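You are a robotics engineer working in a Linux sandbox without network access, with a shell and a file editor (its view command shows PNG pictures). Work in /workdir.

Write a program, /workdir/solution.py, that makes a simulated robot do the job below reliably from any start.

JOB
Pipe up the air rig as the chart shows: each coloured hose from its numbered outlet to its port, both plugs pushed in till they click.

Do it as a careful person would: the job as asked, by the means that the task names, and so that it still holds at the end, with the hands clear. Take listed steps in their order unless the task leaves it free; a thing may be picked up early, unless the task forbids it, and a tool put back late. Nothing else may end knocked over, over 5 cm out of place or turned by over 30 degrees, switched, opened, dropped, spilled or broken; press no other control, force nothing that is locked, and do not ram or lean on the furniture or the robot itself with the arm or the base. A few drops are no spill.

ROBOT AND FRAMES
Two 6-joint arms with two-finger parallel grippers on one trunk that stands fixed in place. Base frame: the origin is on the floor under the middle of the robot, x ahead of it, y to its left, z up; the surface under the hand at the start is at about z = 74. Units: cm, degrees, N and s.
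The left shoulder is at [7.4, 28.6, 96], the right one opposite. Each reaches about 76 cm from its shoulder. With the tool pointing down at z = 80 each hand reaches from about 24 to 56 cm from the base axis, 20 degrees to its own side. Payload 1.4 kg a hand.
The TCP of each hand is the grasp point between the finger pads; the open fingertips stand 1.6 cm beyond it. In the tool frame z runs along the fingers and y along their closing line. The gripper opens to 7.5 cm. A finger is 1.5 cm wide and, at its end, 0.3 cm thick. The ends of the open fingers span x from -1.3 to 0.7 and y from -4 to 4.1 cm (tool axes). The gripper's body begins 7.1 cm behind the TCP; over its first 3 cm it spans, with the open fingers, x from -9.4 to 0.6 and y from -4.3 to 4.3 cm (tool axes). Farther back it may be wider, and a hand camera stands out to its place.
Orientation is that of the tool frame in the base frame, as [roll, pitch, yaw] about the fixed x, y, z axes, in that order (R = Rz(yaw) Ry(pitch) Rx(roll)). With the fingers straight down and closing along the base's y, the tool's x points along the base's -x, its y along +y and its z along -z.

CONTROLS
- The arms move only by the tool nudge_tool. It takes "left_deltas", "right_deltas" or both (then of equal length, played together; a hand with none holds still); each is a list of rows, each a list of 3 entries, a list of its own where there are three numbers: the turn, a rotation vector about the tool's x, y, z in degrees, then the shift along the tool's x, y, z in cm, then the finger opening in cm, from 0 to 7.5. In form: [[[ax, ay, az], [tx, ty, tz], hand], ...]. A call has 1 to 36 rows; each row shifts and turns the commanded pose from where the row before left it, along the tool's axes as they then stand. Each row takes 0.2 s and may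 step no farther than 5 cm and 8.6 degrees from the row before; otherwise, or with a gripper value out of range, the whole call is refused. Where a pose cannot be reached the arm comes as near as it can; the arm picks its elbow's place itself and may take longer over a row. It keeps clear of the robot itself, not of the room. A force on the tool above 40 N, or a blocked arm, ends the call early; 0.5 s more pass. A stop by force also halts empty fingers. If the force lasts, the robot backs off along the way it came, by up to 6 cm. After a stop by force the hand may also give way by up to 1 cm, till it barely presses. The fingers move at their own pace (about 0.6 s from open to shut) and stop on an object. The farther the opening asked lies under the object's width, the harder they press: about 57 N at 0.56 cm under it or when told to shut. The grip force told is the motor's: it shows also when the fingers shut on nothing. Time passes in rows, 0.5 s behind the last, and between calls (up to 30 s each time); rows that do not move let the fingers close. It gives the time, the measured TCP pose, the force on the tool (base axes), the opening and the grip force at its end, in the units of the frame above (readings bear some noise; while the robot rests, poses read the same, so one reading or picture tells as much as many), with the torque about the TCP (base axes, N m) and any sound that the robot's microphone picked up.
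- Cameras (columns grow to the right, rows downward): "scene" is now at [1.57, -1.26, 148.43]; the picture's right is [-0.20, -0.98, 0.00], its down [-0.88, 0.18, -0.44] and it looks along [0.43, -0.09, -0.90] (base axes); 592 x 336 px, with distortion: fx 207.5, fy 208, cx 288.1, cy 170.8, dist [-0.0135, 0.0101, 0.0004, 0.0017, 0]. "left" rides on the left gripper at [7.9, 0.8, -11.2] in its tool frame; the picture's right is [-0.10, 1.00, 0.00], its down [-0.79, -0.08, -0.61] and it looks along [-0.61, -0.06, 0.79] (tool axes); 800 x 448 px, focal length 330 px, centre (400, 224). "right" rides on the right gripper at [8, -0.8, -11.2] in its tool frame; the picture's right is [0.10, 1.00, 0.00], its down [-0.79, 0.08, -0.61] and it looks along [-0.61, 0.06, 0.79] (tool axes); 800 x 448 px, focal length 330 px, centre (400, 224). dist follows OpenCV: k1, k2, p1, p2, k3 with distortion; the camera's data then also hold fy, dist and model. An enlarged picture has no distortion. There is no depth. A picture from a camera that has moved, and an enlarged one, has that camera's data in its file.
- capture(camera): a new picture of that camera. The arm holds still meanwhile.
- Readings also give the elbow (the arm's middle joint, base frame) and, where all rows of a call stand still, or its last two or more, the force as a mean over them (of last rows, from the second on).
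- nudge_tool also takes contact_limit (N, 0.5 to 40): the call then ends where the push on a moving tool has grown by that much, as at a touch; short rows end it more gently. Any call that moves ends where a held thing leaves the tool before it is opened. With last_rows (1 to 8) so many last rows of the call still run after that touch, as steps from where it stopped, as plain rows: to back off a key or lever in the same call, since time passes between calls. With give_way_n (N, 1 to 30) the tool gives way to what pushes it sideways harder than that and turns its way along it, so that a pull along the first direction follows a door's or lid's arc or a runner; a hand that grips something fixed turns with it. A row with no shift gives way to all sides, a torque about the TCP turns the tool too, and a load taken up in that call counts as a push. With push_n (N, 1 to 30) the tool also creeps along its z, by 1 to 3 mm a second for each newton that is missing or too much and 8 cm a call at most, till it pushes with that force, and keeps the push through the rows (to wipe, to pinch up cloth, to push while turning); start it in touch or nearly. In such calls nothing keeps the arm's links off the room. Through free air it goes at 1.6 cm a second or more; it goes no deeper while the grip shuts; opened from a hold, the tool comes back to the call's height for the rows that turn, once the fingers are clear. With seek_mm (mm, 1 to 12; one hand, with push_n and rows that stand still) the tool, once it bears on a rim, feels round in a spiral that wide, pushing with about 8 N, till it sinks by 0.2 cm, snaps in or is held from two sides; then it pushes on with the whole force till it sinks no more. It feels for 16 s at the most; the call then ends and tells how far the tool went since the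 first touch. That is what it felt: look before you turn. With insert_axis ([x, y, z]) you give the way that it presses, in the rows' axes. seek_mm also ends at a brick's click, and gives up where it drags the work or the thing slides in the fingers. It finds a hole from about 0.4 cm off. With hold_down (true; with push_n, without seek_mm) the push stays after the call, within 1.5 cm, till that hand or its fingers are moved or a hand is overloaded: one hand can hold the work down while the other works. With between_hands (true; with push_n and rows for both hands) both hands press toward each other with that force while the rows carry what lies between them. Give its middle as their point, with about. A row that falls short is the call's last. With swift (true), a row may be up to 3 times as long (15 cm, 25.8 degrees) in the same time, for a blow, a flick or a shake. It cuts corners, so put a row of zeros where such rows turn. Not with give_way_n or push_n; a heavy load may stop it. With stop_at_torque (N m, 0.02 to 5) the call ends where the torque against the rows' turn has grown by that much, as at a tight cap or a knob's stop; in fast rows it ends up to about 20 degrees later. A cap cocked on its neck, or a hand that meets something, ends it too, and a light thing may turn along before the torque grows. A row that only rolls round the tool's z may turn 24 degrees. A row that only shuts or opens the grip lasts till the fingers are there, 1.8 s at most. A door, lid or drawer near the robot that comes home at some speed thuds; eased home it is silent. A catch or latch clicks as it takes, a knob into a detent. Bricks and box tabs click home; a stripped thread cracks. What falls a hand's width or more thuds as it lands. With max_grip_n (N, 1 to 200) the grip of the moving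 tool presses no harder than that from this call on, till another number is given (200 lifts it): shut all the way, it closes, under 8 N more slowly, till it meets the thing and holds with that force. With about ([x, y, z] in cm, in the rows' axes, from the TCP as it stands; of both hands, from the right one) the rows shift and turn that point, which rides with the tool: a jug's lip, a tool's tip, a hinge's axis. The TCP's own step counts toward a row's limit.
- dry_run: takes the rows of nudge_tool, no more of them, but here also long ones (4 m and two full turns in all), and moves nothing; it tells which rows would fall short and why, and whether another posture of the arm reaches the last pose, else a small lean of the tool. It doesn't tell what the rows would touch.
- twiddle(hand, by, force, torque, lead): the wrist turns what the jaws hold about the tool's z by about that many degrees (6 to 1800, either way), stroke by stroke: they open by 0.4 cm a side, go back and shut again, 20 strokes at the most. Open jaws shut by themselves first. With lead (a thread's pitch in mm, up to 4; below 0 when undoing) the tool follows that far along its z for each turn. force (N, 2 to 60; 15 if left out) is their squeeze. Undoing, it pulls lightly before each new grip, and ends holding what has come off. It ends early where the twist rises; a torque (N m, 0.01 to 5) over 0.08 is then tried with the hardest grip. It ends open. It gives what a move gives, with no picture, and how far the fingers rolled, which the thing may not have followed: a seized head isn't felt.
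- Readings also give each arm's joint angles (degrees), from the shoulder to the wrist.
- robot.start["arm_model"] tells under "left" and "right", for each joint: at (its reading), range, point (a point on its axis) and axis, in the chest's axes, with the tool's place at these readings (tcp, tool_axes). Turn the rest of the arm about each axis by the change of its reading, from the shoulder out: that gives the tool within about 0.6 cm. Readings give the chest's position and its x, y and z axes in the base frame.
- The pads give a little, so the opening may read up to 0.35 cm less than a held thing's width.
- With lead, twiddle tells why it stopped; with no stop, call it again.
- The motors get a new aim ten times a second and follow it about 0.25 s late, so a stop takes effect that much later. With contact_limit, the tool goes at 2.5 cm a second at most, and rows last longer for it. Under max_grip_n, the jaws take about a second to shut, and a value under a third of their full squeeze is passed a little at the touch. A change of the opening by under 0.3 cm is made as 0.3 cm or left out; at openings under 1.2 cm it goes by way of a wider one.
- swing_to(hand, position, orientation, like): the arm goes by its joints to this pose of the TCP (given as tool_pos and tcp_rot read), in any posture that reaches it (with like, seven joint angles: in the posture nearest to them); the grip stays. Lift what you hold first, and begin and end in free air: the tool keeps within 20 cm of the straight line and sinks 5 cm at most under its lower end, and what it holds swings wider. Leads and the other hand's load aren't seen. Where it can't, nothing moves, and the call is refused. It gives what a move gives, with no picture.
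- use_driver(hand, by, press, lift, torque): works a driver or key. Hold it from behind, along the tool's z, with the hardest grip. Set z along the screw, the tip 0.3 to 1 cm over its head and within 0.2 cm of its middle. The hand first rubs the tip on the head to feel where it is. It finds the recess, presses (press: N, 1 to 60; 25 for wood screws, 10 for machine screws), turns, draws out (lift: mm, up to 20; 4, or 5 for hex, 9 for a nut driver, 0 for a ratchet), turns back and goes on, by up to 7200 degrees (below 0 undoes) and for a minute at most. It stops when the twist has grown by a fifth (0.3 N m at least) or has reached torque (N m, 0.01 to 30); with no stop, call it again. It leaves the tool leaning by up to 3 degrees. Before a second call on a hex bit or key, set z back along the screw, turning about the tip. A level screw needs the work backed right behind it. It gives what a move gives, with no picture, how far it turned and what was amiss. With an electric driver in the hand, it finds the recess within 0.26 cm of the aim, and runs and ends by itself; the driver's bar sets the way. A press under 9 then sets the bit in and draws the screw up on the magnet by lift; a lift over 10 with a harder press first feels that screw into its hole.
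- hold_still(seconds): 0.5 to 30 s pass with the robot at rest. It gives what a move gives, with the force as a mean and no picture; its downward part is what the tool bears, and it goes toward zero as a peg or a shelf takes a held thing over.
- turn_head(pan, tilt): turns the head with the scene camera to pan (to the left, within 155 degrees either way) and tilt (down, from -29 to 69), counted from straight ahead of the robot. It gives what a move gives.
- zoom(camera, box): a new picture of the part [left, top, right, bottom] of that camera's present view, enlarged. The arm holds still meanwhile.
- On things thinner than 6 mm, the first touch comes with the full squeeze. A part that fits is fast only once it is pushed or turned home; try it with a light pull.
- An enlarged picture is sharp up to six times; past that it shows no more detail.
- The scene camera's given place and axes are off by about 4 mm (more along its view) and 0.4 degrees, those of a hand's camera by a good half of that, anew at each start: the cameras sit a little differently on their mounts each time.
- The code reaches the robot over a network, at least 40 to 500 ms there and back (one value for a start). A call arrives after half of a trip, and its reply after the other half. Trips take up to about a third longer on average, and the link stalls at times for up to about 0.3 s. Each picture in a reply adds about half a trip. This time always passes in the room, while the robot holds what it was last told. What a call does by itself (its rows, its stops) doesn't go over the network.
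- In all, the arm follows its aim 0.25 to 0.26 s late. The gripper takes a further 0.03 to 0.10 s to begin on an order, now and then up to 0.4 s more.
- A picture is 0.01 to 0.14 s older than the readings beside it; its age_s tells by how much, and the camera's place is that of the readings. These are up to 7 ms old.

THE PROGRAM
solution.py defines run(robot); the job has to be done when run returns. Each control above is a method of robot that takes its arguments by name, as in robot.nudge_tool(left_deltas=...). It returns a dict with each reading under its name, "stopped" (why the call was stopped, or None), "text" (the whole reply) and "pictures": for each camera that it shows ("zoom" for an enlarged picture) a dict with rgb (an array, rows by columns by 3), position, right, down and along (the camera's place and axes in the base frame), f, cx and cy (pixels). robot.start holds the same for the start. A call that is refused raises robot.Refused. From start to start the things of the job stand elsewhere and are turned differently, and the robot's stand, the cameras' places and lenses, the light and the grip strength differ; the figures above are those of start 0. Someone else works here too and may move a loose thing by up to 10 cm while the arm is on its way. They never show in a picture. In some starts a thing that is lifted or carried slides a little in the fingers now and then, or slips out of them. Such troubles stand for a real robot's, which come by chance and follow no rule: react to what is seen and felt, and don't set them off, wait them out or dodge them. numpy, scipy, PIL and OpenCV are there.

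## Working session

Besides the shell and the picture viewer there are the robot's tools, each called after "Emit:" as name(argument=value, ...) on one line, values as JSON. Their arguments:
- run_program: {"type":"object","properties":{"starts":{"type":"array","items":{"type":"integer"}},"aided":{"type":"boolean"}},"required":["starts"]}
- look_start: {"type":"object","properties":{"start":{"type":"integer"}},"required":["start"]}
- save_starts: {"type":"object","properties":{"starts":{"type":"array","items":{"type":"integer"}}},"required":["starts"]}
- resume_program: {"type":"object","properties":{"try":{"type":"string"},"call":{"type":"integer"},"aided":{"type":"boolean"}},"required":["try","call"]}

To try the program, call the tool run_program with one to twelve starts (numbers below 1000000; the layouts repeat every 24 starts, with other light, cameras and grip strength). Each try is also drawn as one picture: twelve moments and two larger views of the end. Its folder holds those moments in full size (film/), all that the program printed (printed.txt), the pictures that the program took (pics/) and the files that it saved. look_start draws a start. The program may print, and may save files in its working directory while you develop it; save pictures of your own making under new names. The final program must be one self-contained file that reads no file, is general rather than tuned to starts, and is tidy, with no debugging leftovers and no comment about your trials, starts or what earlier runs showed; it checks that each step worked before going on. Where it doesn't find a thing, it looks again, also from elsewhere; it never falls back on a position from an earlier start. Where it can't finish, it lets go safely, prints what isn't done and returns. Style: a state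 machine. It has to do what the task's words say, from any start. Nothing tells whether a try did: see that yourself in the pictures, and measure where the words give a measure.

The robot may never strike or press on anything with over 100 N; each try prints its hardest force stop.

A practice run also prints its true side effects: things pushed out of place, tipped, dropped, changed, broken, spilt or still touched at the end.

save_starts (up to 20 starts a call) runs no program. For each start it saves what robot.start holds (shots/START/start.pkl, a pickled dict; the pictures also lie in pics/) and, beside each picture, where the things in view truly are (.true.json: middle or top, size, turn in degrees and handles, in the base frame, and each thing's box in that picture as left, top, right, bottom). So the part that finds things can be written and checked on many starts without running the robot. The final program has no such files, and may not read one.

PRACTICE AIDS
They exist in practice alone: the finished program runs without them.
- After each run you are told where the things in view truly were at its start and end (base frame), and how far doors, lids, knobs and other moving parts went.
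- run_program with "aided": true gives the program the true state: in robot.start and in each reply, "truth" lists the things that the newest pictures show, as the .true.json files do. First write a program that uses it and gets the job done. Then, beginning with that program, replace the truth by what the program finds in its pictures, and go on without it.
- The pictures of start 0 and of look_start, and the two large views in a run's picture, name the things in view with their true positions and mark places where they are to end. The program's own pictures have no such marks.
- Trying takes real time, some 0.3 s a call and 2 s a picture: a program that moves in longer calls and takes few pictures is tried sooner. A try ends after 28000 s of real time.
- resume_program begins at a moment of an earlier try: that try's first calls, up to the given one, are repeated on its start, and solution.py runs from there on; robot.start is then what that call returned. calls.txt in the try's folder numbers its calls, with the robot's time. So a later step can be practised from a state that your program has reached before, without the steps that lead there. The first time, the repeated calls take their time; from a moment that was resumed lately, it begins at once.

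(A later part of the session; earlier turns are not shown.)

```bash
cd /workdir; cat src/40_bench.py src/50_hand.py
```

```text
# ---------------------------------------------------------------- the bench

BARE, OTHER, UNSEEN = 5, 6, 7  # labels beside those of the five colours


def box(xs, ys, zs):
    return np.array(list(itertools.product(xs, ys, zs)), float)


RIG_PARTS = [box((0, 6.6), (-28.8, 21.4), (-3.6, 2.9)), box((0.6, 6.6), (-29.2, 22.6), (2.9, 7.6))]  # rig axes


def gripper_parts(opening):
    """The corners of the gripper's convex parts, in tool axes."""
    parts = [box((-9.6, 0.7), (-4.6, 4.6), (-14.0, -6.6))]
    for side in (-1, 1):
        inner, tip, root = side * opening / 2, side * (opening / 2 + 0.35), side * (opening / 2 + 2.4)
        parts.append(np.vstack([box((-0.7, 0.4), (inner, tip), (1.6,)), box((0.9,), (inner, root), (-6.3,)),
                                box((-6.3,), (inner, root), (-4.7,))]))
        parts.append(box((-9.6, 0.9), (inner, root), (-7.5, -5.4)))
    return parts


def paint(canvas, view, corners, value, margin=0):
    """Fills the outline of a convex body in a picture."""
    if view.depth(corners).max() > 1:
        front, back = (corners[(view.depth(corners) > 1) == side] for side in (True, False))
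        cuts = [a + (b - a) * (view.depth(a) - 1) / (view.depth(a) - view.depth(b)) for a in front for b in back]
        hull = cv2.convexHull(np.int32(np.round(view.project(np.vstack([front] + cuts)))))
        cv2.fillConvexPoly(canvas, hull, value)
        if margin:
            cv2.polylines(canvas, [hull], True, value, 2 * margin)


def colour_labels(view):
    """Gives each pixel a label by its colour: a hose colour's index, BARE bench, or something OTHER."""
    colours = view.colours
    light = colours.max(axis=2)
    small = cv2.resize(light, None, fx=0.25, fy=0.25, interpolation=cv2.INTER_AREA)
    bench = cv2.morphologyEx(small, cv2.MORPH_CLOSE, cv2.getStructuringElement(cv2.MORPH_ELLIPSE, (17, 17)))
    bench = cv2.resize(cv2.blur(bench, (5, 5)), light.shape[::-1])
    labels = np.full(light.shape, OTHER, np.uint8)
    warmth = cv2.blur(colours[..., 0] - colours[..., 2], (5, 5)) / (light + 0.03)
    labels[(warmth > 0.04) & (light > 0.5 * bench)] = BARE
    labels[light < 0.42 * bench] = COLOURS.index("black")
    for colour, least in (("yellow", 0.4), ("green", 0.2), ("blue", 0.25), ("red", 0.3)):
        labels[tint(colours, colour) > least] = COLOURS.index(colour)
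    return labels


def label_view(view, rig):
    """Labels a view's pixels, with UNSEEN for the robot, and notes which of them cannot show the bench."""
    labels = colour_labels(view)
    for part in gripper_parts(view.opening):
        paint(labels, view, view.tool[0] + part @ view.tool[1].T, UNSEEN, 5)
    place, axes, _, joints = view.arm.other.links(view.arm.other.q)
    paint(labels, view, place + box((-10, 10), (-7, 7), (-22, 2.5)) @ axes.T, UNSEEN, 5)
    paint(labels, view, (joints[2:5, None] + box(*[(-5, 5)] * 3)).reshape(-1, 3), UNSEEN, 5)
    view.rig_labels = labels.copy()
    for part in RIG_PARTS:
        paint(labels, view, rig.point(part), UNSEEN, 2)
    rows, columns = np.indices(labels.shape)
    ground = view.on_level(np.dstack([columns, rows]), TABLE)
    local = rig.local(ground)
    behind = (local[..., 0] > 3) & (local[..., 1] > -27) & (local[..., 1] < 20)
    far = np.linalg.norm(ground - view.position, axis=2) > 65
    labels[behind | far | (local[..., 0] > 26) | (ground[..., 0] < 14)] = UNSEEN
    view.labels = labels


def socket_labels(view, rig, name):
    """The labels of a view where a socket's plug would have its sleeve; None unless it shows that place well."""
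    points = rig.socket(name) + box((-2.5, -2.1, -1.7, -1.3), (-0.25, 0, 0.25), (0.3,)) @ rig.axes.T
    pixels = view.project(points)
    if np.linalg.norm(points[0] - view.position) > 50 or not view.holds(pixels, 2).all():
        return None
    labels = view.rig_labels[tuple(np.int32(np.round(pixels)).T[::-1])]
    return None if (labels == UNSEEN).any() else labels


def plug_shown(views, rig, name, colour):
    """Whether the views show a plug of this colour in a socket; None where too few of them see that place."""
    seen = [socket_labels(view, rig, name) for view in views]
    shares = [np.mean(labels == COLOURS.index(colour)) for labels in seen if labels is not None]
    return bool(np.median(shares) > 0.45) if len(shares) >= 2 else None


def seated_plug(rig, name, colour):
    return Plug(colour, rig.socket(name) - SEATED * rig.axes[:, 0], rig.axes)


def proud_plugs(views, rig, filled):
    """The sockets whose plugs stand out farther than the others do."""
    excess = {name: [] for name in filled}
    for view in views:
        plugs = {name: fit_plug([view], seated_plug(rig, name, colour), [0.3, 0.2, 0, 0, 1], (0.1, 0.04), 80)
                 for name, colour in filled.items() if socket_labels(view, rig, name) is not None}
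        depths = {name: rig.local(plug.place)[0] for name, plug in plugs.items() if plug.score > 0.3}
        if len(depths) >= 3:
            for name, depth in depths.items():
                excess[name].append(np.median(list(depths.values())) - depth)
    return [name for name in filled if excess[name] and np.median(excess[name]) > 0.11]


def likeness(view, labels, colour, places, headings):
    """How well the labels suit a plug lying at each of these poses, up to 1."""
    marks = [(-0.8, 0, 1), (0, 0, 1), (0.8, 0, 1), (-0.6, 0.4, 1), (-0.6, -0.4, 1), (0.6, 0.4, 1), (0.6, -0.4, 1),
             (-2.6, 0, 2), (-3.2, 0, 2), (2.7, 0, -2), (3.6, 0, -2), (-2.7, 0.9, -1), (-2.7, -0.9, -1),
             (0, 1.4, -1), (0, -1.4, -1)]
    along, beside, weight = np.array(marks).T
    ahead = level(headings).T if np.ndim(headings) == 0 else np.array([level(h) for h in headings])
    points = places[:, None] + along[:, None] * ahead[:, None] + beside[:, None] * np.cross(UP, ahead)[:, None]
    mask = cv2.GaussianBlur(np.float32(labels == COLOURS.index(colour)), (0, 0), 1.0)
    return view.sample(view.project(points), mask) @ weight / weight.clip(0).sum()


def refit_plug(view, plug):
    """A plug that was seen before, as this view shows it. One that is raised may stand on its nose."""
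    if plug.rise < 0.05:
        return fit_plug([view], plug, [0.6, 0.5, 0, 0, 6])
    steepest = np.degrees(np.arcsin(min((plug.rise + 0.8) / TIP, 0.8)))
    guesses = [Plug(plug.colour, plug.place, frame(plug.heading, -dip)) for dip in np.arange(0, steepest, 8)]
    return max((fit_plug([view], guess, [0.6, 0.5, 0.25, 4, 6]) for guess in guesses), key=lambda fit: fit.score)


def spot_plugs(view, colour, hint=None):
    """The plugs of a colour that lie on the bench in a view, the likeliest first; the hint is a plug seen before."""
    labels, height = view.labels, hint.place[2] if hint else TABLE + SLEEVE_RADIUS
    inside = cv2.distanceTransform(np.uint8(labels == COLOURS.index(colour)), cv2.DIST_L2, 5)
    pixels = np.argwhere((inside > 2.5) & (inside >= cv2.dilate(inside, np.ones((5, 5)))))[:, ::-1]
    places = view.on_level(pixels, height)
    widths = (2 * inside[pixels[:, 1], pixels[:, 0]] - 1) * view.depth(places) / view.f
    tried, plugs = [], [refit_plug(view, hint)] if hint else []
    for k in np.argsort(-widths):
        if not 0.85 < widths[k] < 2.4 or len(tried) > 7 or any(np.linalg.norm(places[k] - p) < 1.3 for p in tried):
            continue
        tried.append(places[k])
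        trials = box((-0.6, -0.3, 0, 0.3, 0.6), (-0.6, -0.3, 0, 0.3, 0.6), range(0, 360, 10))
        spots = places[k] + trials * [1, 1, 0]
        likes = likeness(view, labels, colour, spots, trials[:, 2])
        if likes.max() > 0.5:
            best = likes.argmax()
            guess = Plug(colour, spots[best], frame(trials[best, 2]))
            plugs.append(fit_plug([view], guess, [0.3, 0.2, 0, 0, 6], (0.15, 0.06), 80))
    plugs = sorted((plug for plug in plugs if plug.score > 0.3), key=lambda plug: -plug.score)
    return [p for k, p in enumerate(plugs) if all(np.linalg.norm(p.place - q.place) > 1.1 for q in plugs[:k])]


def hide_plug(canvas, view, plug, value, margin=0.0):
    """Fills the outline of a plug in a picture, with a margin."""
    pixels = int(round(margin * view.f / view.depth(plug.place)))
    for corners, _ in PLUG_PARTS[1:]:
        paint(canvas, view, plug.place + corners @ plug.axes.T, value, pixels)


class Bench:
    """What some views show of the bench: the loose plugs, and a map of all that lies on it."""
    CELL = 0.25
    POINTS = np.dstack([*np.mgrid[14:86:CELL, -68:72:CELL], np.full((288, 560), TABLE + HOSE_RADIUS)])

    def __init__(self, rig, views, loose, filled, hint=None):
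        """loose: how many plugs of each colour to look for; filled: the colour in each socket that is done."""
        self.rig = rig
        self.plugs = [plug for colour in loose for plug in self.gather(views, colour, filled, hint)[:loose[colour]]]
        self.map = np.full(self.POINTS.shape[:2], UNSEEN, np.uint8)
        best = np.zeros(self.map.shape)
        for view in views:
            labels = view.labels.copy()
            for plug in self.plugs:
                outline = np.zeros_like(labels)
                hide_plug(outline, view, plug, 1, 0.3)
                own = np.isin(labels, [COLOURS.index(plug.colour), COLOURS.index("black"), OTHER])
                labels[(outline > 0) & own] = BARE
            seen = cv2.remap(labels, np.float32(view.project(self.POINTS)), None, cv2.INTER_NEAREST, borderValue=UNSEEN)
            sharpness = (view.position[2] - TABLE) / ((self.POINTS - view.position) ** 2).sum(axis=2)
            better = (seen != UNSEEN) & (view.depth(self.POINTS) > 2) & (sharpness > best)
            self.map[better], best[better] = seen[better], sharpness[better]
        specks = cv2.morphologyEx(np.uint8(self.map == OTHER), cv2.MORPH_OPEN, np.ones((2, 2))) == 0
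        self.map[(self.map == OTHER) & specks] = BARE
        self.local = rig.local(self.POINTS)
        self.fixed = np.zeros(self.map.shape, bool)  # under plugged plugs, and hoses on their way down from them
        for name, colour in filled.items():
            socket, tail = rig.socket(name), rig.socket(name) - 4 * rig.axes[:, 0]
            raised = self.hose(colour) & self.near(tail, tail - 3 * rig.axes[:, 0], 3.5)
            self.fixed |= self.near(socket, tail, 1.5) | (cv2.dilate(np.uint8(raised), np.ones((7, 7))) > 0)

    def gather(self, views, colour, filled, hint):
        """The plugs of a colour that the views agree on, the surest first. Where the lines of sight
        to one meet well above the bench, it lies on other hoses."""
        sockets = [seated_plug(self.rig, name, colour).place for name in filled if filled[name] == colour]
        rises, found, ranked = np.arange(0, 2.6, 0.1), [], []
        for view in views:
            for plug in spot_plugs(view, colour, hint):
                sight = view.position - plug.place
                if all(np.linalg.norm(np.cross(unit(sight), place - view.position)) > 1.6 for place in sockets):
                    weight = plug.score * (30 / np.linalg.norm(sight)) ** 0.5
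                    found.append((weight, view, plug, plug.place + np.outer(rises, sight / sight[2])))
        found.sort(key=lambda sighting: -sighting[0])
        while found:
            weights, viewers, plugs, lines = zip(*found)
            apart = np.linalg.norm(lines - lines[0], axis=2)
            meeting = np.argmax(weights @ np.exp(-(apart / 0.6) ** 2) - 0.1 * rises)
            same = apart[:, meeting] < 1.25
            plug = plugs[0]
            if meeting > 3:
                plug = refit_plug(viewers[0], Plug(colour, lines[0][meeting - 2], plug.axes))
            ranked.append((weights[0] + 0.3 * same @ weights, plug))
            found = list(itertools.compress(found, ~same))
        return [plug for weight, plug in sorted(ranked, key=lambda pair: -pair[0]) if weight > 0.45]

    def guess_hidden(self, loose, filled):
        """Adds a plug without a score where a hose runs out of sight before its plug is found."""
        for colour, count in loose.items():
            ends = [plug.point(-TAIL) for plug in self.plugs if plug.colour == colour]
            _, parts, stats, _ = cv2.connectedComponentsWithStats(np.uint8(self.hose(colour) & ~self.fixed))
            own = (parts > 0) & (stats[parts, cv2.CC_STAT_AREA] >= 12)
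            if len(ends) >= count or not own.any():
                continue
            ends += [self.rig.socket(name) - 8 * self.rig.axes[:, 0] for name in filled if filled[name] == colour]
            points = self.POINTS[own]
            if ends:
                length = self.trace(colour, points[np.linalg.norm(points - ends[0], axis=1).argmin()])[own]
                end = points[np.where(np.isfinite(length), length, -1).argmax()]
            else:
                end = points[self.local[own][:, 0].argmax()]
            heading = heading_of(end - points[np.linalg.norm(points - end, axis=1) < 3].mean(axis=0))
            self.plugs.append(Plug(colour, end + TAIL * level(heading), frame(heading)))

    def hose(self, colour):
        """The cells that show a hose's colour."""
        return self.map == COLOURS.index(colour)

    def cells(self, points):
        index = np.round((points[..., :2] - self.POINTS[0, 0, :2]) / self.CELL).astype(int)
        index = np.clip(index, 0, np.array(self.map.shape) - 1)
        return index[..., 0], index[..., 1]

    def near(self, start, end, radius):
        """The cells within a radius of a stretch."""
        mask = np.zeros(self.map.shape, np.uint8)
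        ends = [tuple(int(i) for i in self.cells(point)[::-1]) for point in (start, end)]
        return cv2.line(mask, *ends, 1, max(1, int(2 * radius / self.CELL))) > 0

    def room(self, own=None, passed=None):
        """Each cell's distance from the nearest thing, below zero within one, leaving out one plug and some cells."""
        taken = self.map != BARE
        if passed is not None:
            taken &= ~passed
        for plug in self.plugs:
            if plug is not own:
                taken |= self.near(plug.point(-1.3), plug.point(1.1), 0.7)
                taken |= self.near(plug.place, plug.point(2.8), 0.35)
        taken |= self.fixed
        outside, inside = (cv2.distanceTransform(np.uint8(mask), cv2.DIST_L2, 5) for mask in (~taken, taken))
        return np.where(taken, 0.5 - inside, outside - 0.5) * self.CELL

    def hose_at(self, plug):
        """The cells of a plug's own hose just behind it."""
        return self.hose(plug.colour) & self.near(plug.place, plug.point(-6), 2.0)

    def trace(self, colour, start):
        """How far along a hose each of its cells lies from a point; it may pass under other things."""
        own = self.hose(colour)
        passable = (cv2.dilate(np.uint8(own), np.ones((9, 9))) > 0) & (self.map != BARE)
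        passable = cv2.dilate(np.uint8(passable), np.ones((3, 3))) > 0
        front = self.near(start, start, 1.0)
        length = np.where(front, 0.0, np.inf)
        for step in range(1, int(46 / self.CELL)):
            kernel = cv2.getStructuringElement(cv2.MORPH_CROSS if step % 2 else cv2.MORPH_RECT, (3, 3))
            last, front = np.uint8(front), (cv2.dilate(np.uint8(front), kernel) > 0) & passable & np.isinf(length)
            if last.any() and not front.any():  # a raised stretch leaves a gap in the map
                gaps = cv2.distanceTransform(np.uint8(np.isinf(length)), cv2.DIST_L2, 5) * self.CELL
                ahead = own & (gaps > 0) & (gaps < 4)
                front = ahead & (gaps < gaps[ahead].min(initial=4) + 0.5)
            length[front] = 1.0 + step * self.CELL
        return np.where(own, length, np.inf)

    def bits(self, length, along):
        """The straight bits of a hose at some length from its plug: their places, and headings toward the plug."""
        count, parts = cv2.connectedComponents(np.uint8(np.abs(length - along) < 1.3))
        for part in range(1, count):
            points, lengths = self.POINTS[parts == part], length[parts == part]
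            if len(points) >= 10:
                spread, ways = np.linalg.eigh(np.cov(points[:, :2].T))
                if spread[0] < 0.3 ** 2 and spread[1] > 0.55 ** 2:
                    way = -ways[:, 1] * np.sign(np.cov(points[:, :2] @ ways[:, 1], lengths)[0, 1])
                    yield points.mean(axis=0), heading_of(way)

    def stretches(self, plug):
        """The straight bits along a plug's hose. Where it crosses itself, they follow the branch that bends least."""
        length, heading, last = self.trace(plug.colour, plug.point(-TAIL)), plug.heading, 0.0
        for along in np.arange(2.5, 30):
            bit = min(self.bits(length, along), key=lambda bit: abs(wrap(bit[1] - heading)), default=None)
            if bit and abs(wrap(bit[1] - heading)) < 20 + 12 * (along - last):
                heading, last = bit[1], along
                yield bit

    def any_stretches(self, plug):
        """The straight bits of a hose wherever they lie, the nearest to its plug first."""
        own = self.hose(plug.colour) & ~self.fixed
        apart = np.where(own, np.linalg.norm(self.POINTS - plug.place, axis=2), np.inf)
        return [bit for along in np.arange(3.5, 35) for bit in self.bits(apart, along)]

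    def stretch_at(self, colour, place, heading):
        """The place and heading of the bit of hose nearest to these, and its cells; None where there is none."""
        own = self.hose(colour) & self.near(place - level(heading), place + level(heading), 1.5)
        if own.sum() < 10:
            return None
        parts = cv2.connectedComponents(np.uint8(own))[1]
        own = parts == parts[own][np.linalg.norm(self.POINTS[own] - place, axis=1).argmin()]
        points = self.POINTS[own]
        if len(points) < 10:
            return None
        way = np.linalg.eigh(np.cov(points.T))[1][:, 2]
        way *= np.sign(way @ level(heading))
        return points.mean(axis=0), heading_of(way), own


# ---------------------------------------------------------------- handling

GRIP = np.array([-0.45, 0.0, 1.33])  # where the middle of a held sleeve lies, tool axes
FINGER_END = box((-0.7, 0.4), (0,), (1.55,))
PLUG_TILTS = (30.0, 35.0)  # the hand leans so much on a plug that is to go in
SHIFT_TILTS = (*PLUG_TILTS, 39.0, 10.0)  # and on one that is only to be laid elsewhere
HOSE_SQUEEZE = 4.0  # so lightly held, a hose slips before it pulls a plug out
SET_BACK = 0.15  # a sleeve is taken so far behind its middle, which keeps the fingers off the rig
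TOUCH = -0.2  # aimed so low, the fingertips rest lightly on the bench
HOVER = 5.5  # and from so high, the hand has a last look
DROOP = 0.13  # a held plug's tip is aimed so much above the middle of a socket
CARRY = TABLE + 9.5
DRAG = TABLE + 5.5  # a hose is drawn along at this height
NEAR_EDGE = -27.0  # nothing is laid down farther in front of the rig
LANE = -8.0  # the hand crosses the bench at least this far in front of the rig
KEEP_OUT = RIG_PARTS + [box((12, 40), (-26, 32), (-4, 30))]  # with the chart, rig axes
HAND_ZOOM = (290, 140, 510, 263)  # the part of a picture with the held plug and the socket ahead of it


def grip_pose(place, heading, tilt, gap=0.0):
    """The pose in which the fingers stand on both sides of a place, with a gap above the bench."""
    axes = hand_axes(heading, tilt)
    x, y, _ = place - axes @ GRIP
    return np.array([x, y, TABLE + gap - (FINGER_END @ axes[2]).min()]), axes


def plug_pose(arm, plug, place, heading, tilt, gap):
    """The same for a plug that may be raised or aslant; the hand follows its slant as far as the arm allows."""
    slant = plug.pitch * np.cos(np.radians(heading - plug.heading))
    poses = [grip_pose(place, heading, np.clip(tilt + share * slant, 0, max(SHIFT_TILTS))) for share in (1, 0.5, 0)]
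    tcp, axes = next(filter(arm.reaches, poses), poses[-1])
    return tcp + (gap + max(plug.place[2] - (tcp + axes @ GRIP)[2], 0)) * UP, axes


def shifted(pose, by):
    return pose[0] + by, pose[1]


def hand_points(opening):
    """Points all over the gripper and its camera, tool axes."""
    parts = gripper_parts(opening) + [box((0, 9.8), (-3, 3), (-15, -9.8))]
    shares = np.linspace(0, 1, 7)[:, None]
    return np.vstack([a + shares * (b - a) for part in parts for a, b in itertools.combinations(part, 2)])


HAND_POINTS = hand_points(2.6)


def hand_fits(rig, pose, margin=0.3):
    """Whether the hand in this pose is clear of the rig, the chart and the robot's stand."""
    points = pose[0] + HAND_POINTS @ pose[1].T
    local = rig.local(points)
    for part in KEEP_OUT:
        if ((local > part.min(axis=0) - margin) & (local < part.max(axis=0) + margin)).all(axis=1).any():
            return False
    return not ((points[:, 0] < 15.7 + 2 * margin) & (points[:, 2] < 92)).any()


def can_take(arm, rig, place, heading, tilt):
    pose = grip_pose(place, heading, tilt)
    return arm.reaches(pose) and hand_fits(rig, pose)


def straddle(bench, room, place, heading, radius):
    """How the fingertips best come down on both sides of a thing: their middle, their opening and their clearance."""
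    gaps, half = np.arange(0.85, -0.2, -0.1), 0.17
    sides = []
    for side in (1, -1):
        marks = box((-1.3, -0.5, 0.3), side * (radius + gaps + half), (0,)) @ frame(heading).T
        clear = np.minimum(room[bench.cells(place + marks)].reshape(3, -1).min(axis=0) - half, gaps)
        sides.append((radius + gaps[clear.argmax()], clear.max()))
    (left, right), clearances = np.transpose(sides)
    return place + (left - right) / 2 * level(heading + 90), max(left + right, 1.3), clearances.min()


def straddle_plug(bench, room, plug, heading):
    """The same for a plug's sleeve, which is wider between fingers that stand askew to it."""
    skew = np.radians(heading - plug.heading)
    radius = (SLEEVE_RADIUS + 0.5 * abs(np.sin(skew))) / abs(np.cos(skew))
    return straddle(bench, room, plug.point(-SET_BACK), heading, radius)


def within_reach(arm, pose):
    """This pose, or the nearest one that the arm reaches: toward its shoulder, or with the hand turned."""
    inward = unit((arm.chain.points[0] - pose[0]) * [1, 1, 0])
    changes = itertools.product(range(20), (0, -10, 10, -30, 30, -60, 60))
    for step, swing in sorted(changes, key=lambda change: change[0] + abs(change[1])):
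        near = pose[0] + step * inward, turn(swing * UP) @ pose[1]
        if arm.reaches(near, elbow=28):
            return near
    raise Trouble("a pose is out of reach")


def route(arm, rig, start, end, height=None):
    """The poses from one to another: up, back to the lane in front of the rig, along it, in and down."""
    legs = []
    for place, axes in (start, end):
        depth = rig.local(place)[0]
        high = np.array([place[0], place[1], max(place[2], height or (CARRY if depth < -1 else CARRY + 4.5))])
        legs.append([within_reach(arm, (spot, axes)) for spot in (high, high - max(depth - LANE, 0) * rig.axes[:, 0])])
    poses = [start] + legs[0] + legs[1][::-1] + [end]
    return [b for a, b in zip(poses, poses[1:])
            if b is end or np.linalg.norm(a[0] - b[0]) > 0.3 or not np.allclose(a[1], b[1])]


def placing(held, place, axes):
    """The tool's pose that brings a held plug (given in tool axes) to a place, with these axes."""
    tool = axes @ held.axes.T
    return place - tool @ held.place, tool


def fit_held(view, held, doubt):
    """The pose of the plug between the fingers, in tool axes. Its height in them is known to within the doubt."""
    place, tool = view.tool
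    guess = HeldPlug(held.colour, place + tool @ held.place, tool @ held.axes)
    edges, found = Edges(view, guess, 0.04), []
    for up in doubt * np.arange(-1, 4):
        changes = np.array(list(itertools.product(np.arange(-1.6, 1.2, 0.05), [0], [up], range(-15, 20), [0])))
        places, axes = guess.varied(changes)
        scores = edges.scores(places, axes) - 0.02 * ((changes / [1.0, 1, 0.5, 10, 1]) ** 2).sum(axis=1)
        found.append(HeldPlug(held.colour, places[scores.argmax()], axes[scores.argmax()], scores.max()))
    plug = fit_plug([view], max(found, key=lambda plug: plug.score), [0.4, 0.05, doubt, 1.5, 0.8], (0.04, 0.03, 0.025))
    return Plug(held.colour, (plug.place - place) @ tool, tool.T @ plug.axes, plug.score)


def find_hole(view, rig, name, held):
    """The middle of a socket as this view places it, seen between the fingers and over the held plug."""
    cell, half, reach = 0.02, 1.1, 0.6
    shown = np.ones(view.rgb.shape[:2], np.float32)
    for part in gripper_parts(view.opening - 0.1):
        paint(shown, view, view.tool[0] + part @ view.tool[1].T, 0, 3)
    place, tool = view.tool
    hide_plug(shown, view, Plug(held.colour, place + tool @ held.place, tool @ held.axes), 0, 0.1)
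    patch, shown = rig.face_patch(view, name, half + reach, cell), rig.face_patch(view, name, half + reach, cell, shown)
    if patch is None:
        return None, 0.0
    radius = np.hypot(*np.mgrid[-55:56, -55:56]) * cell
    hole = np.interp(radius, [0.33, 0.39, 0.47], [0, 0.7, 1])
    ring = np.interp(radius, [0.72, 0.78, 0.97, 1.03], [0, 1, 1, 0])
    layers = [(patch.mean(axis=2), hole, radius < 0.7), (blueness(patch), ring, (radius > 0.5) & (radius < half))]
    score = 0
    for picture, pattern, window in layers:
        def total(a, b):
            return cv2.matchTemplate(np.float32(shown * a), np.float32(window * b), cv2.TM_CCORR)
        count, of_picture, of_pattern = total(1, 1) + 1, total(picture, 1), total(1, pattern)
        spread = (total(picture ** 2, 1) - of_picture ** 2 / count) * (total(1, pattern ** 2) - of_pattern ** 2 / count)
        score += (total(picture, pattern) - of_picture * of_pattern / count) / np.sqrt(np.maximum(spread, 1.0)) / 2
    peak = peak_of(score)
    if peak is None:
        return None, 0.0
    left, up = (peak - (len(score) - 1) / 2) * cell
    return rig.point([0, left + rig.SOCKETS[name], up]), score.max()
```

```bash
cd /workdir; cat src/60_plan.py
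```

```text
# ---------------------------------------------------------------- planning

BAND = 3.2  # a plug this near to the side of a socket would end under that socket's hose
SPACING = 5.5  # between plugs that are laid aside
SPAN = 28.0  # a plug may lie this far from the socket of its hose's other end
SPRING = 55.0  # and left to itself, it points so many degrees forward of the line from there
STRAIGHT, ASKEW = (0, 180), (-25, 25, -45, 45)  # turns of the hand against a plug

Tactic = namedtuple("Tactic", "by_hose clearance swings")
TACTICS = (Tactic(False, 0.3, STRAIGHT), Tactic(False, -0.3, STRAIGHT), Tactic(True, 0.2, STRAIGHT),
           Tactic(False, 0.0, ASKEW), Tactic(False, -1.0, STRAIGHT), Tactic(True, -0.2, STRAIGHT))
Grasp = namedtuple("Grasp", "place heading tilt by_hose")
Move = namedtuple("Move", "arm plug grasp socket spot")  # into a socket, or to a place and heading on the bench


def first_of(moves):
    return next(filter(None, moves), None)


def socket_pose(rig, name):
    """The hand's pose on a plug that is in a socket."""
    return grip_pose(rig.socket(name) - SEATED * rig.axes[:, 0], rig.place[2], PLUG_TILTS[0], Rig.HEIGHT - TABLE - 0.5)


def arms_for(rig, name):
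    """The arms that reach a socket, the nearer one first."""
    arms = sorted(rig.arms.values(), key=lambda arm: np.linalg.norm(arm.chain.points[0] - rig.socket(name)))
    return [arm for arm in arms if arm.reaches(socket_pose(rig, name))] or arms[:1]


class Setbacks:
    """What has not worked so far."""

    def __init__(self):
        self.places = []  # of grasps that failed or are used up
        self.drags = Counter()  # how often each hose has been dragged since a plug of it went in
        self.snagged = set()  # hoses that have held their plug back

    def at(self, place):
        return sum(np.linalg.norm((place - other)[:2]) < 1.2 for other in self.places)


class Planner:
    """Chooses the next move so that no plugged hose comes to lie over a loose plug."""

    def __init__(self, rig, bench, chart, filled, setbacks):
        self.rig, self.bench, self.chart, self.setbacks = rig, bench, chart, setbacks
        self.arms = list(rig.arms.values())
        self.across = {plug: rig.local(plug.place)[1] for plug in bench.plugs}
        self.open = {colour: [name for name in names if name not in filled] for colour, names in chart.items()}
        self.open = {colour: names for colour, names in self.open.items() if names}
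        self.in_way = {colour: self.blockers(colour) for colour in self.open}

    def next_move(self):
        """Frees a snagged hose first; else goes on in the best order, else in any, else tugs at any bit of hose."""
        bench = self.bench
        snagged = [plug for plug in bench.plugs if plug.colour in self.setbacks.snagged]
        colours = dict.fromkeys(order[0] for order in sorted(itertools.permutations(self.open), key=self.effort))
        return (first_of(self.haul(plug, bench.stretches(plug), least) for least in (0.2, -0.2) for plug in snagged)
                or first_of(map(self.work_on, colours))
                or first_of(map(self.connect, self.open))
                or first_of(self.haul(plug, bench.any_stretches(plug), least)
                            for least in (0.2, -0.2, -0.6) for plug in bench.plugs))

    def work_on(self, colour):
        blockers = self.in_way[colour]
        return self.lay_aside(blockers) if blockers else self.bring_forward(colour) or self.connect(colour)

    def plugs_of(self, colour):
        return [plug for plug in self.bench.plugs if plug.colour == colour]

    def band(self, colours):
        """From where to where across the bench these hoses are still to lie."""
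        offsets = [Rig.SOCKETS[name] for colour in colours for name in self.open[colour]]
        return min(offsets) - BAND, max(offsets) + BAND

    def blockers(self, colour):
        """The other loose plugs where this hose is to lie, and those beside the rig whose hoses lead there."""
        low, high = self.band([colour])
        depth, across = self.bench.local[..., 0], self.bench.local[..., 1]
        there = (across > low) & (across < high) & (depth < -1) & (depth > -14)

        def blocks(plug):
            if self.in_front(plug):
                return low + 0.5 < self.across[plug] < high - 0.5
            return self.bench.hose(plug.colour)[there].sum() > 20
        return [plug for plug in self.bench.plugs if plug.colour != colour and blocks(plug)]

    def in_front(self, plug):
        return self.rig.local(plug.place)[0] < 0

    def way_aside(self, colour):
        """The side (1 for left) and the distance of the edge beyond which a hose is in no other's way."""
        low, high = self.band([other for other in self.open if other != colour])
        middle = np.mean([self.across[plug] for plug in self.plugs_of(colour)])
        return (1, high) if middle > (low + high) / 2 else (-1, -low)

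    def effort(self, order):
        """Ranks an order of the hoses: one that is begun comes first, and little has to be laid aside."""
        blockers = {plug for k, colour in enumerate(order) for plug in self.in_way[colour] if plug.colour in order[k:]}
        total = 0.0
        for plug in blockers:
            side, edge = self.way_aside(plug.colour)
            total += 5 + edge - side * self.across[plug]
        return len(self.open[order[0]]), round(total), [-self.band([colour])[0] for colour in order]

    def lay_aside(self, blockers):
        """Moves a hose that is in the way outward, and those beyond it as far as need be, the outermost plug first."""
        for colour in dict.fromkeys(plug.colour for plug in blockers):
            side, edge = self.way_aside(colour)
            inner = min(side * self.across[plug] for plug in self.plugs_of(colour))
            plugs = [plug for plug in self.bench.plugs if side * self.across[plug] >= inner
                     and (plug.colour == colour or self.in_front(plug) and self.way_aside(plug.colour)[0] == side)]
            goals, goal = [], edge + 0.5
            for plug in sorted(plugs, key=lambda plug: side * self.across[plug]):
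                if side * self.across[plug] < goal - 1.5 or not self.in_front(plug):
                    goals.append((plug, side * max(goal, side * self.across[plug])))
                goal = max(goal, side * self.across[plug]) + SPACING
            move = first_of(self.lay_beyond(plug, goal, side) for plug, goal in reversed(goals))
            if move:
                return move
        return None

    def bring_forward(self, colour):
        """Lays the plugs of a loose hose in front of the rig, so that none is dragged round its corner later."""
        behind = [plug for plug in self.plugs_of(colour) if len(self.open[colour]) == 2 and not self.in_front(plug)]
        return first_of(self.lay_beyond(plug, self.across[plug], np.sign(self.across[plug]))
                        for plug in sorted(behind, key=lambda plug: (plug.score == 0, -abs(self.across[plug]))))

    def lay_beyond(self, plug, across, side):
        """A move that lays a plug in front of the rig, so far to the left or beyond that on one side."""
        wish, allowed = self.rig.point([-8, across, 0]), side * (self.bench.local[..., 1] - across) > -0.5
        return first_of(self.shift(plug, self.arms, wish, allowed, tactic) for tactic in TACTICS)

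    def awkwardness(self, plug, name):
        """Ranks the ways to begin a hose: the plug left behind should stay well to its own side of the socket."""
        others = [self.across[other] for other in self.plugs_of(plug.colour) if other is not plug]
        gap = (Rig.SOCKETS[name] - others[0]) * np.sign(self.across[plug] - others[0]) if others else 0.0
        return (abs(gap - 12) if gap > 5.5 else 60 - gap) + 0.2 * np.linalg.norm(plug.place - self.rig.socket(name))

    def connect(self, colour):
        """The next move of a hose toward its sockets."""
        pairs = itertools.product(self.plugs_of(colour), self.open[colour])
        pairs = sorted(pairs, key=lambda pair: self.awkwardness(*pair))
        pairs = [pair for k, pair in enumerate(pairs) if all(pair[0] is not plug for plug, _ in pairs[:k])]
        return first_of(self.advance(plug, name, tactic) for tactic in TACTICS for plug, name in pairs)

    def advance(self, plug, name, tactic):
        """A move that takes a plug to its socket, or else to where it can be taken for that."""
        middle = (plug.place + self.rig.socket(name)) / 2
        arms = sorted(arms_for(self.rig, name), key=lambda arm: np.linalg.norm(arm.chain.points[0] - middle))
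        apart = np.linalg.norm(self.bench.POINTS - plug.place, axis=2)
        if tactic.by_hose:
            return self.shift(plug, arms, plug.point(-9), apart > 5, tactic)
        grasps = self.plug_grasps(plug, set(tactic.swings) & {0}, PLUG_TILTS, tactic.clearance)
        for arm, grasp in itertools.product(arms, grasps):
            if can_take(arm, self.rig, *grasp[:3]):
                return Move(arm, plug, grasp, name, None)
        return self.shift(plug, arms, plug.place, apart > 2, tactic)

    def plug_grasps(self, plug, swings, tilts, least):
        """Grasps of a plug's sleeve with at least so much clearance, for these turns and tilts of the hand."""
        if plug.score > 0 and self.setbacks.at(plug.place) < 2:
            room = self.bench.room(plug, self.bench.hose_at(plug))
            for swing in swings:
                if straddle_plug(self.bench, room, plug, plug.heading + swing)[2] > least:
                    yield from (Grasp(plug.place, plug.heading + swing, tilt, False) for tilt in tilts)

    def hose_grasps(self, stretches, least):
        """Grasps of these bits of a hose with at least so much clearance."""
        for place, heading in stretches:
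            room = self.bench.room(passed=self.bench.near(place - 2 * level(heading), place + 2 * level(heading), 0.55))
            for swing in STRAIGHT:
                clearance = straddle(self.bench, room, place, heading + swing, HOSE_RADIUS + 0.15)[2]
                if clearance > least and not self.setbacks.at(place):
                    yield Grasp(place, heading + swing, 15.0, True)

    def anchors(self, colour):
        return [self.rig.socket(name) for name in self.chart[colour] if name not in self.open[colour]]

    def haul(self, plug, stretches, least, pull=15.0):
        """A long, straight drag of a hose, which draws its plug out of where it is caught."""
        bench, depth = self.bench, self.bench.local[..., 0]
        free = (bench.room(plug, bench.hose(plug.colour)) > 1.0) & (depth < -7) & (depth > NEAR_EDGE)
        for grasp, arm in itertools.product(self.hose_grasps(stretches, least), self.arms):
            if not can_take(arm, self.rig, *grasp[:3]):
                continue
            places, near = bench.POINTS[::6, ::6][free[::6, ::6]], np.linalg.norm(grasp.place - plug.place)
            for anchor in self.anchors(plug.colour):
                places = places[np.linalg.norm(places - anchor, axis=1) < 0.8 * (HOSE_LENGTH - near)]
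            gains = np.linalg.norm(places - plug.place, axis=1) - near
            costs = np.abs(gains - pull) + 0.5 * np.linalg.norm(places - grasp.place, axis=1)
            for k, swing in itertools.product(np.argsort(costs), (0, -35, 35, -70, 70)):
                if gains[k] > 5 and can_take(arm, self.rig, places[k], grasp.heading + swing, grasp.tilt):
                    return Move(arm, plug, grasp, None, (places[k], grasp.heading + swing))
        return None

    def shift(self, plug, takers, wish, allowed, tactic):
        """A move that lays a plug near a wished place, where one of these arms can take it to plug it in."""
        stretches = self.bench.stretches(plug)
        if tactic.by_hose and plug.score == 0 and self.rig.local(plug.place)[0] < NEAR_EDGE:
            return self.haul(plug, stretches, tactic.clearance, 25.0)  # it hangs over the edge
        if tactic.by_hose and self.setbacks.drags[plug.colour] % 3 == 2:
            return self.haul(plug, stretches, tactic.clearance)
        grasps = (self.hose_grasps(stretches, tactic.clearance) if tactic.by_hose
                  else self.plug_grasps(plug, tactic.swings, SHIFT_TILTS, tactic.clearance))
        room = self.bench.room(plug, self.bench.hose_at(plug) | (self.bench.trace(plug.colour, plug.point(-TAIL)) < 20))
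        spots = self.spots(plug, room, takers, wish, allowed, 4.0 if tactic.by_hose else 2.0)
        arms = sorted(self.arms, key=lambda arm: np.linalg.norm(arm.chain.points[0] - plug.place))
        for grasp in grasps:
            lying = plug.heading if tactic.by_hose or tactic.swings is STRAIGHT else grasp.heading
            for arm in (arm for arm in arms if can_take(arm, self.rig, *grasp[:3])):
                spots, untried = itertools.tee(spots)
                for place, heading in itertools.islice(untried, 400):
                    swing = heading - lying
                    spot = place + frame(swing) @ (grasp.place - plug.place), grasp.heading + swing
                    if self.rig.local(spot[0])[0] > NEAR_EDGE and can_take(arm, self.rig, *spot, grasp.tilt):
                        return Move(arm, plug, grasp, None, spot)
        return None

    def spots(self, plug, room, takers, wish, allowed, slack):
        """Free places and headings, the best first, where one of these arms could take a plug that is a bit off."""
        bench = self.bench
        allowed = allowed & (room > 1.2) & (bench.local[..., 0] < -4 - slack)
        anchors = self.anchors(plug.colour)
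        for anchor in anchors:
            allowed = allowed & bench.near(anchor, anchor, SPAN)
        for other in self.plugs_of(plug.colour):
            if other is not plug:
                allowed = allowed & ~bench.near(other.place, other.point(-6), SPACING - 1)
        places = bench.POINTS[::4, ::4][allowed[::4, ::4]]
        reach = np.min([np.linalg.norm((places - arm.chain.points[0])[:, :2], axis=1) for arm in takers], axis=0)
        places = places[reach < 62 - slack]
        options = []
        for heading in range(-90, 91, 15):
            sides = np.min([room[bench.cells(places + along * level(heading))] for along in (-1.3, 0.3)], axis=0)
            ends = np.min([room[bench.cells(places + along * level(heading))] for along in (-3, 2.8)], axis=0)
            cost = np.linalg.norm((places - wish)[:, :2], axis=1)
            cost += abs(wrap(heading - plug.heading)) / 15 + abs(heading) / 20
            for anchor in anchors:
                chord = heading_of((places - anchor + 4 * self.rig.axes[:, 0]).T)
                cost += np.abs(heading - chord + np.sign(chord) * SPRING) / 3
            cost += 8 * np.maximum(3.3 - sides, 0) + 4 * np.maximum(2.0 - ends, 0)
            options += [(cost[k], k, heading) for k in np.flatnonzero((sides > 2.0) & (ends > 0.6))]
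        for _, k, heading in sorted(options)[:2500]:
            for arm in takers:
                farther = places[k] + slack * unit((places[k] - arm.chain.points[0]) * [1, 1, 0])
                if all(can_take(arm, self.rig, farther, heading + swing, PLUG_TILTS[0]) for swing in (-12, 12)):
                    yield places[k], heading
                    break
```

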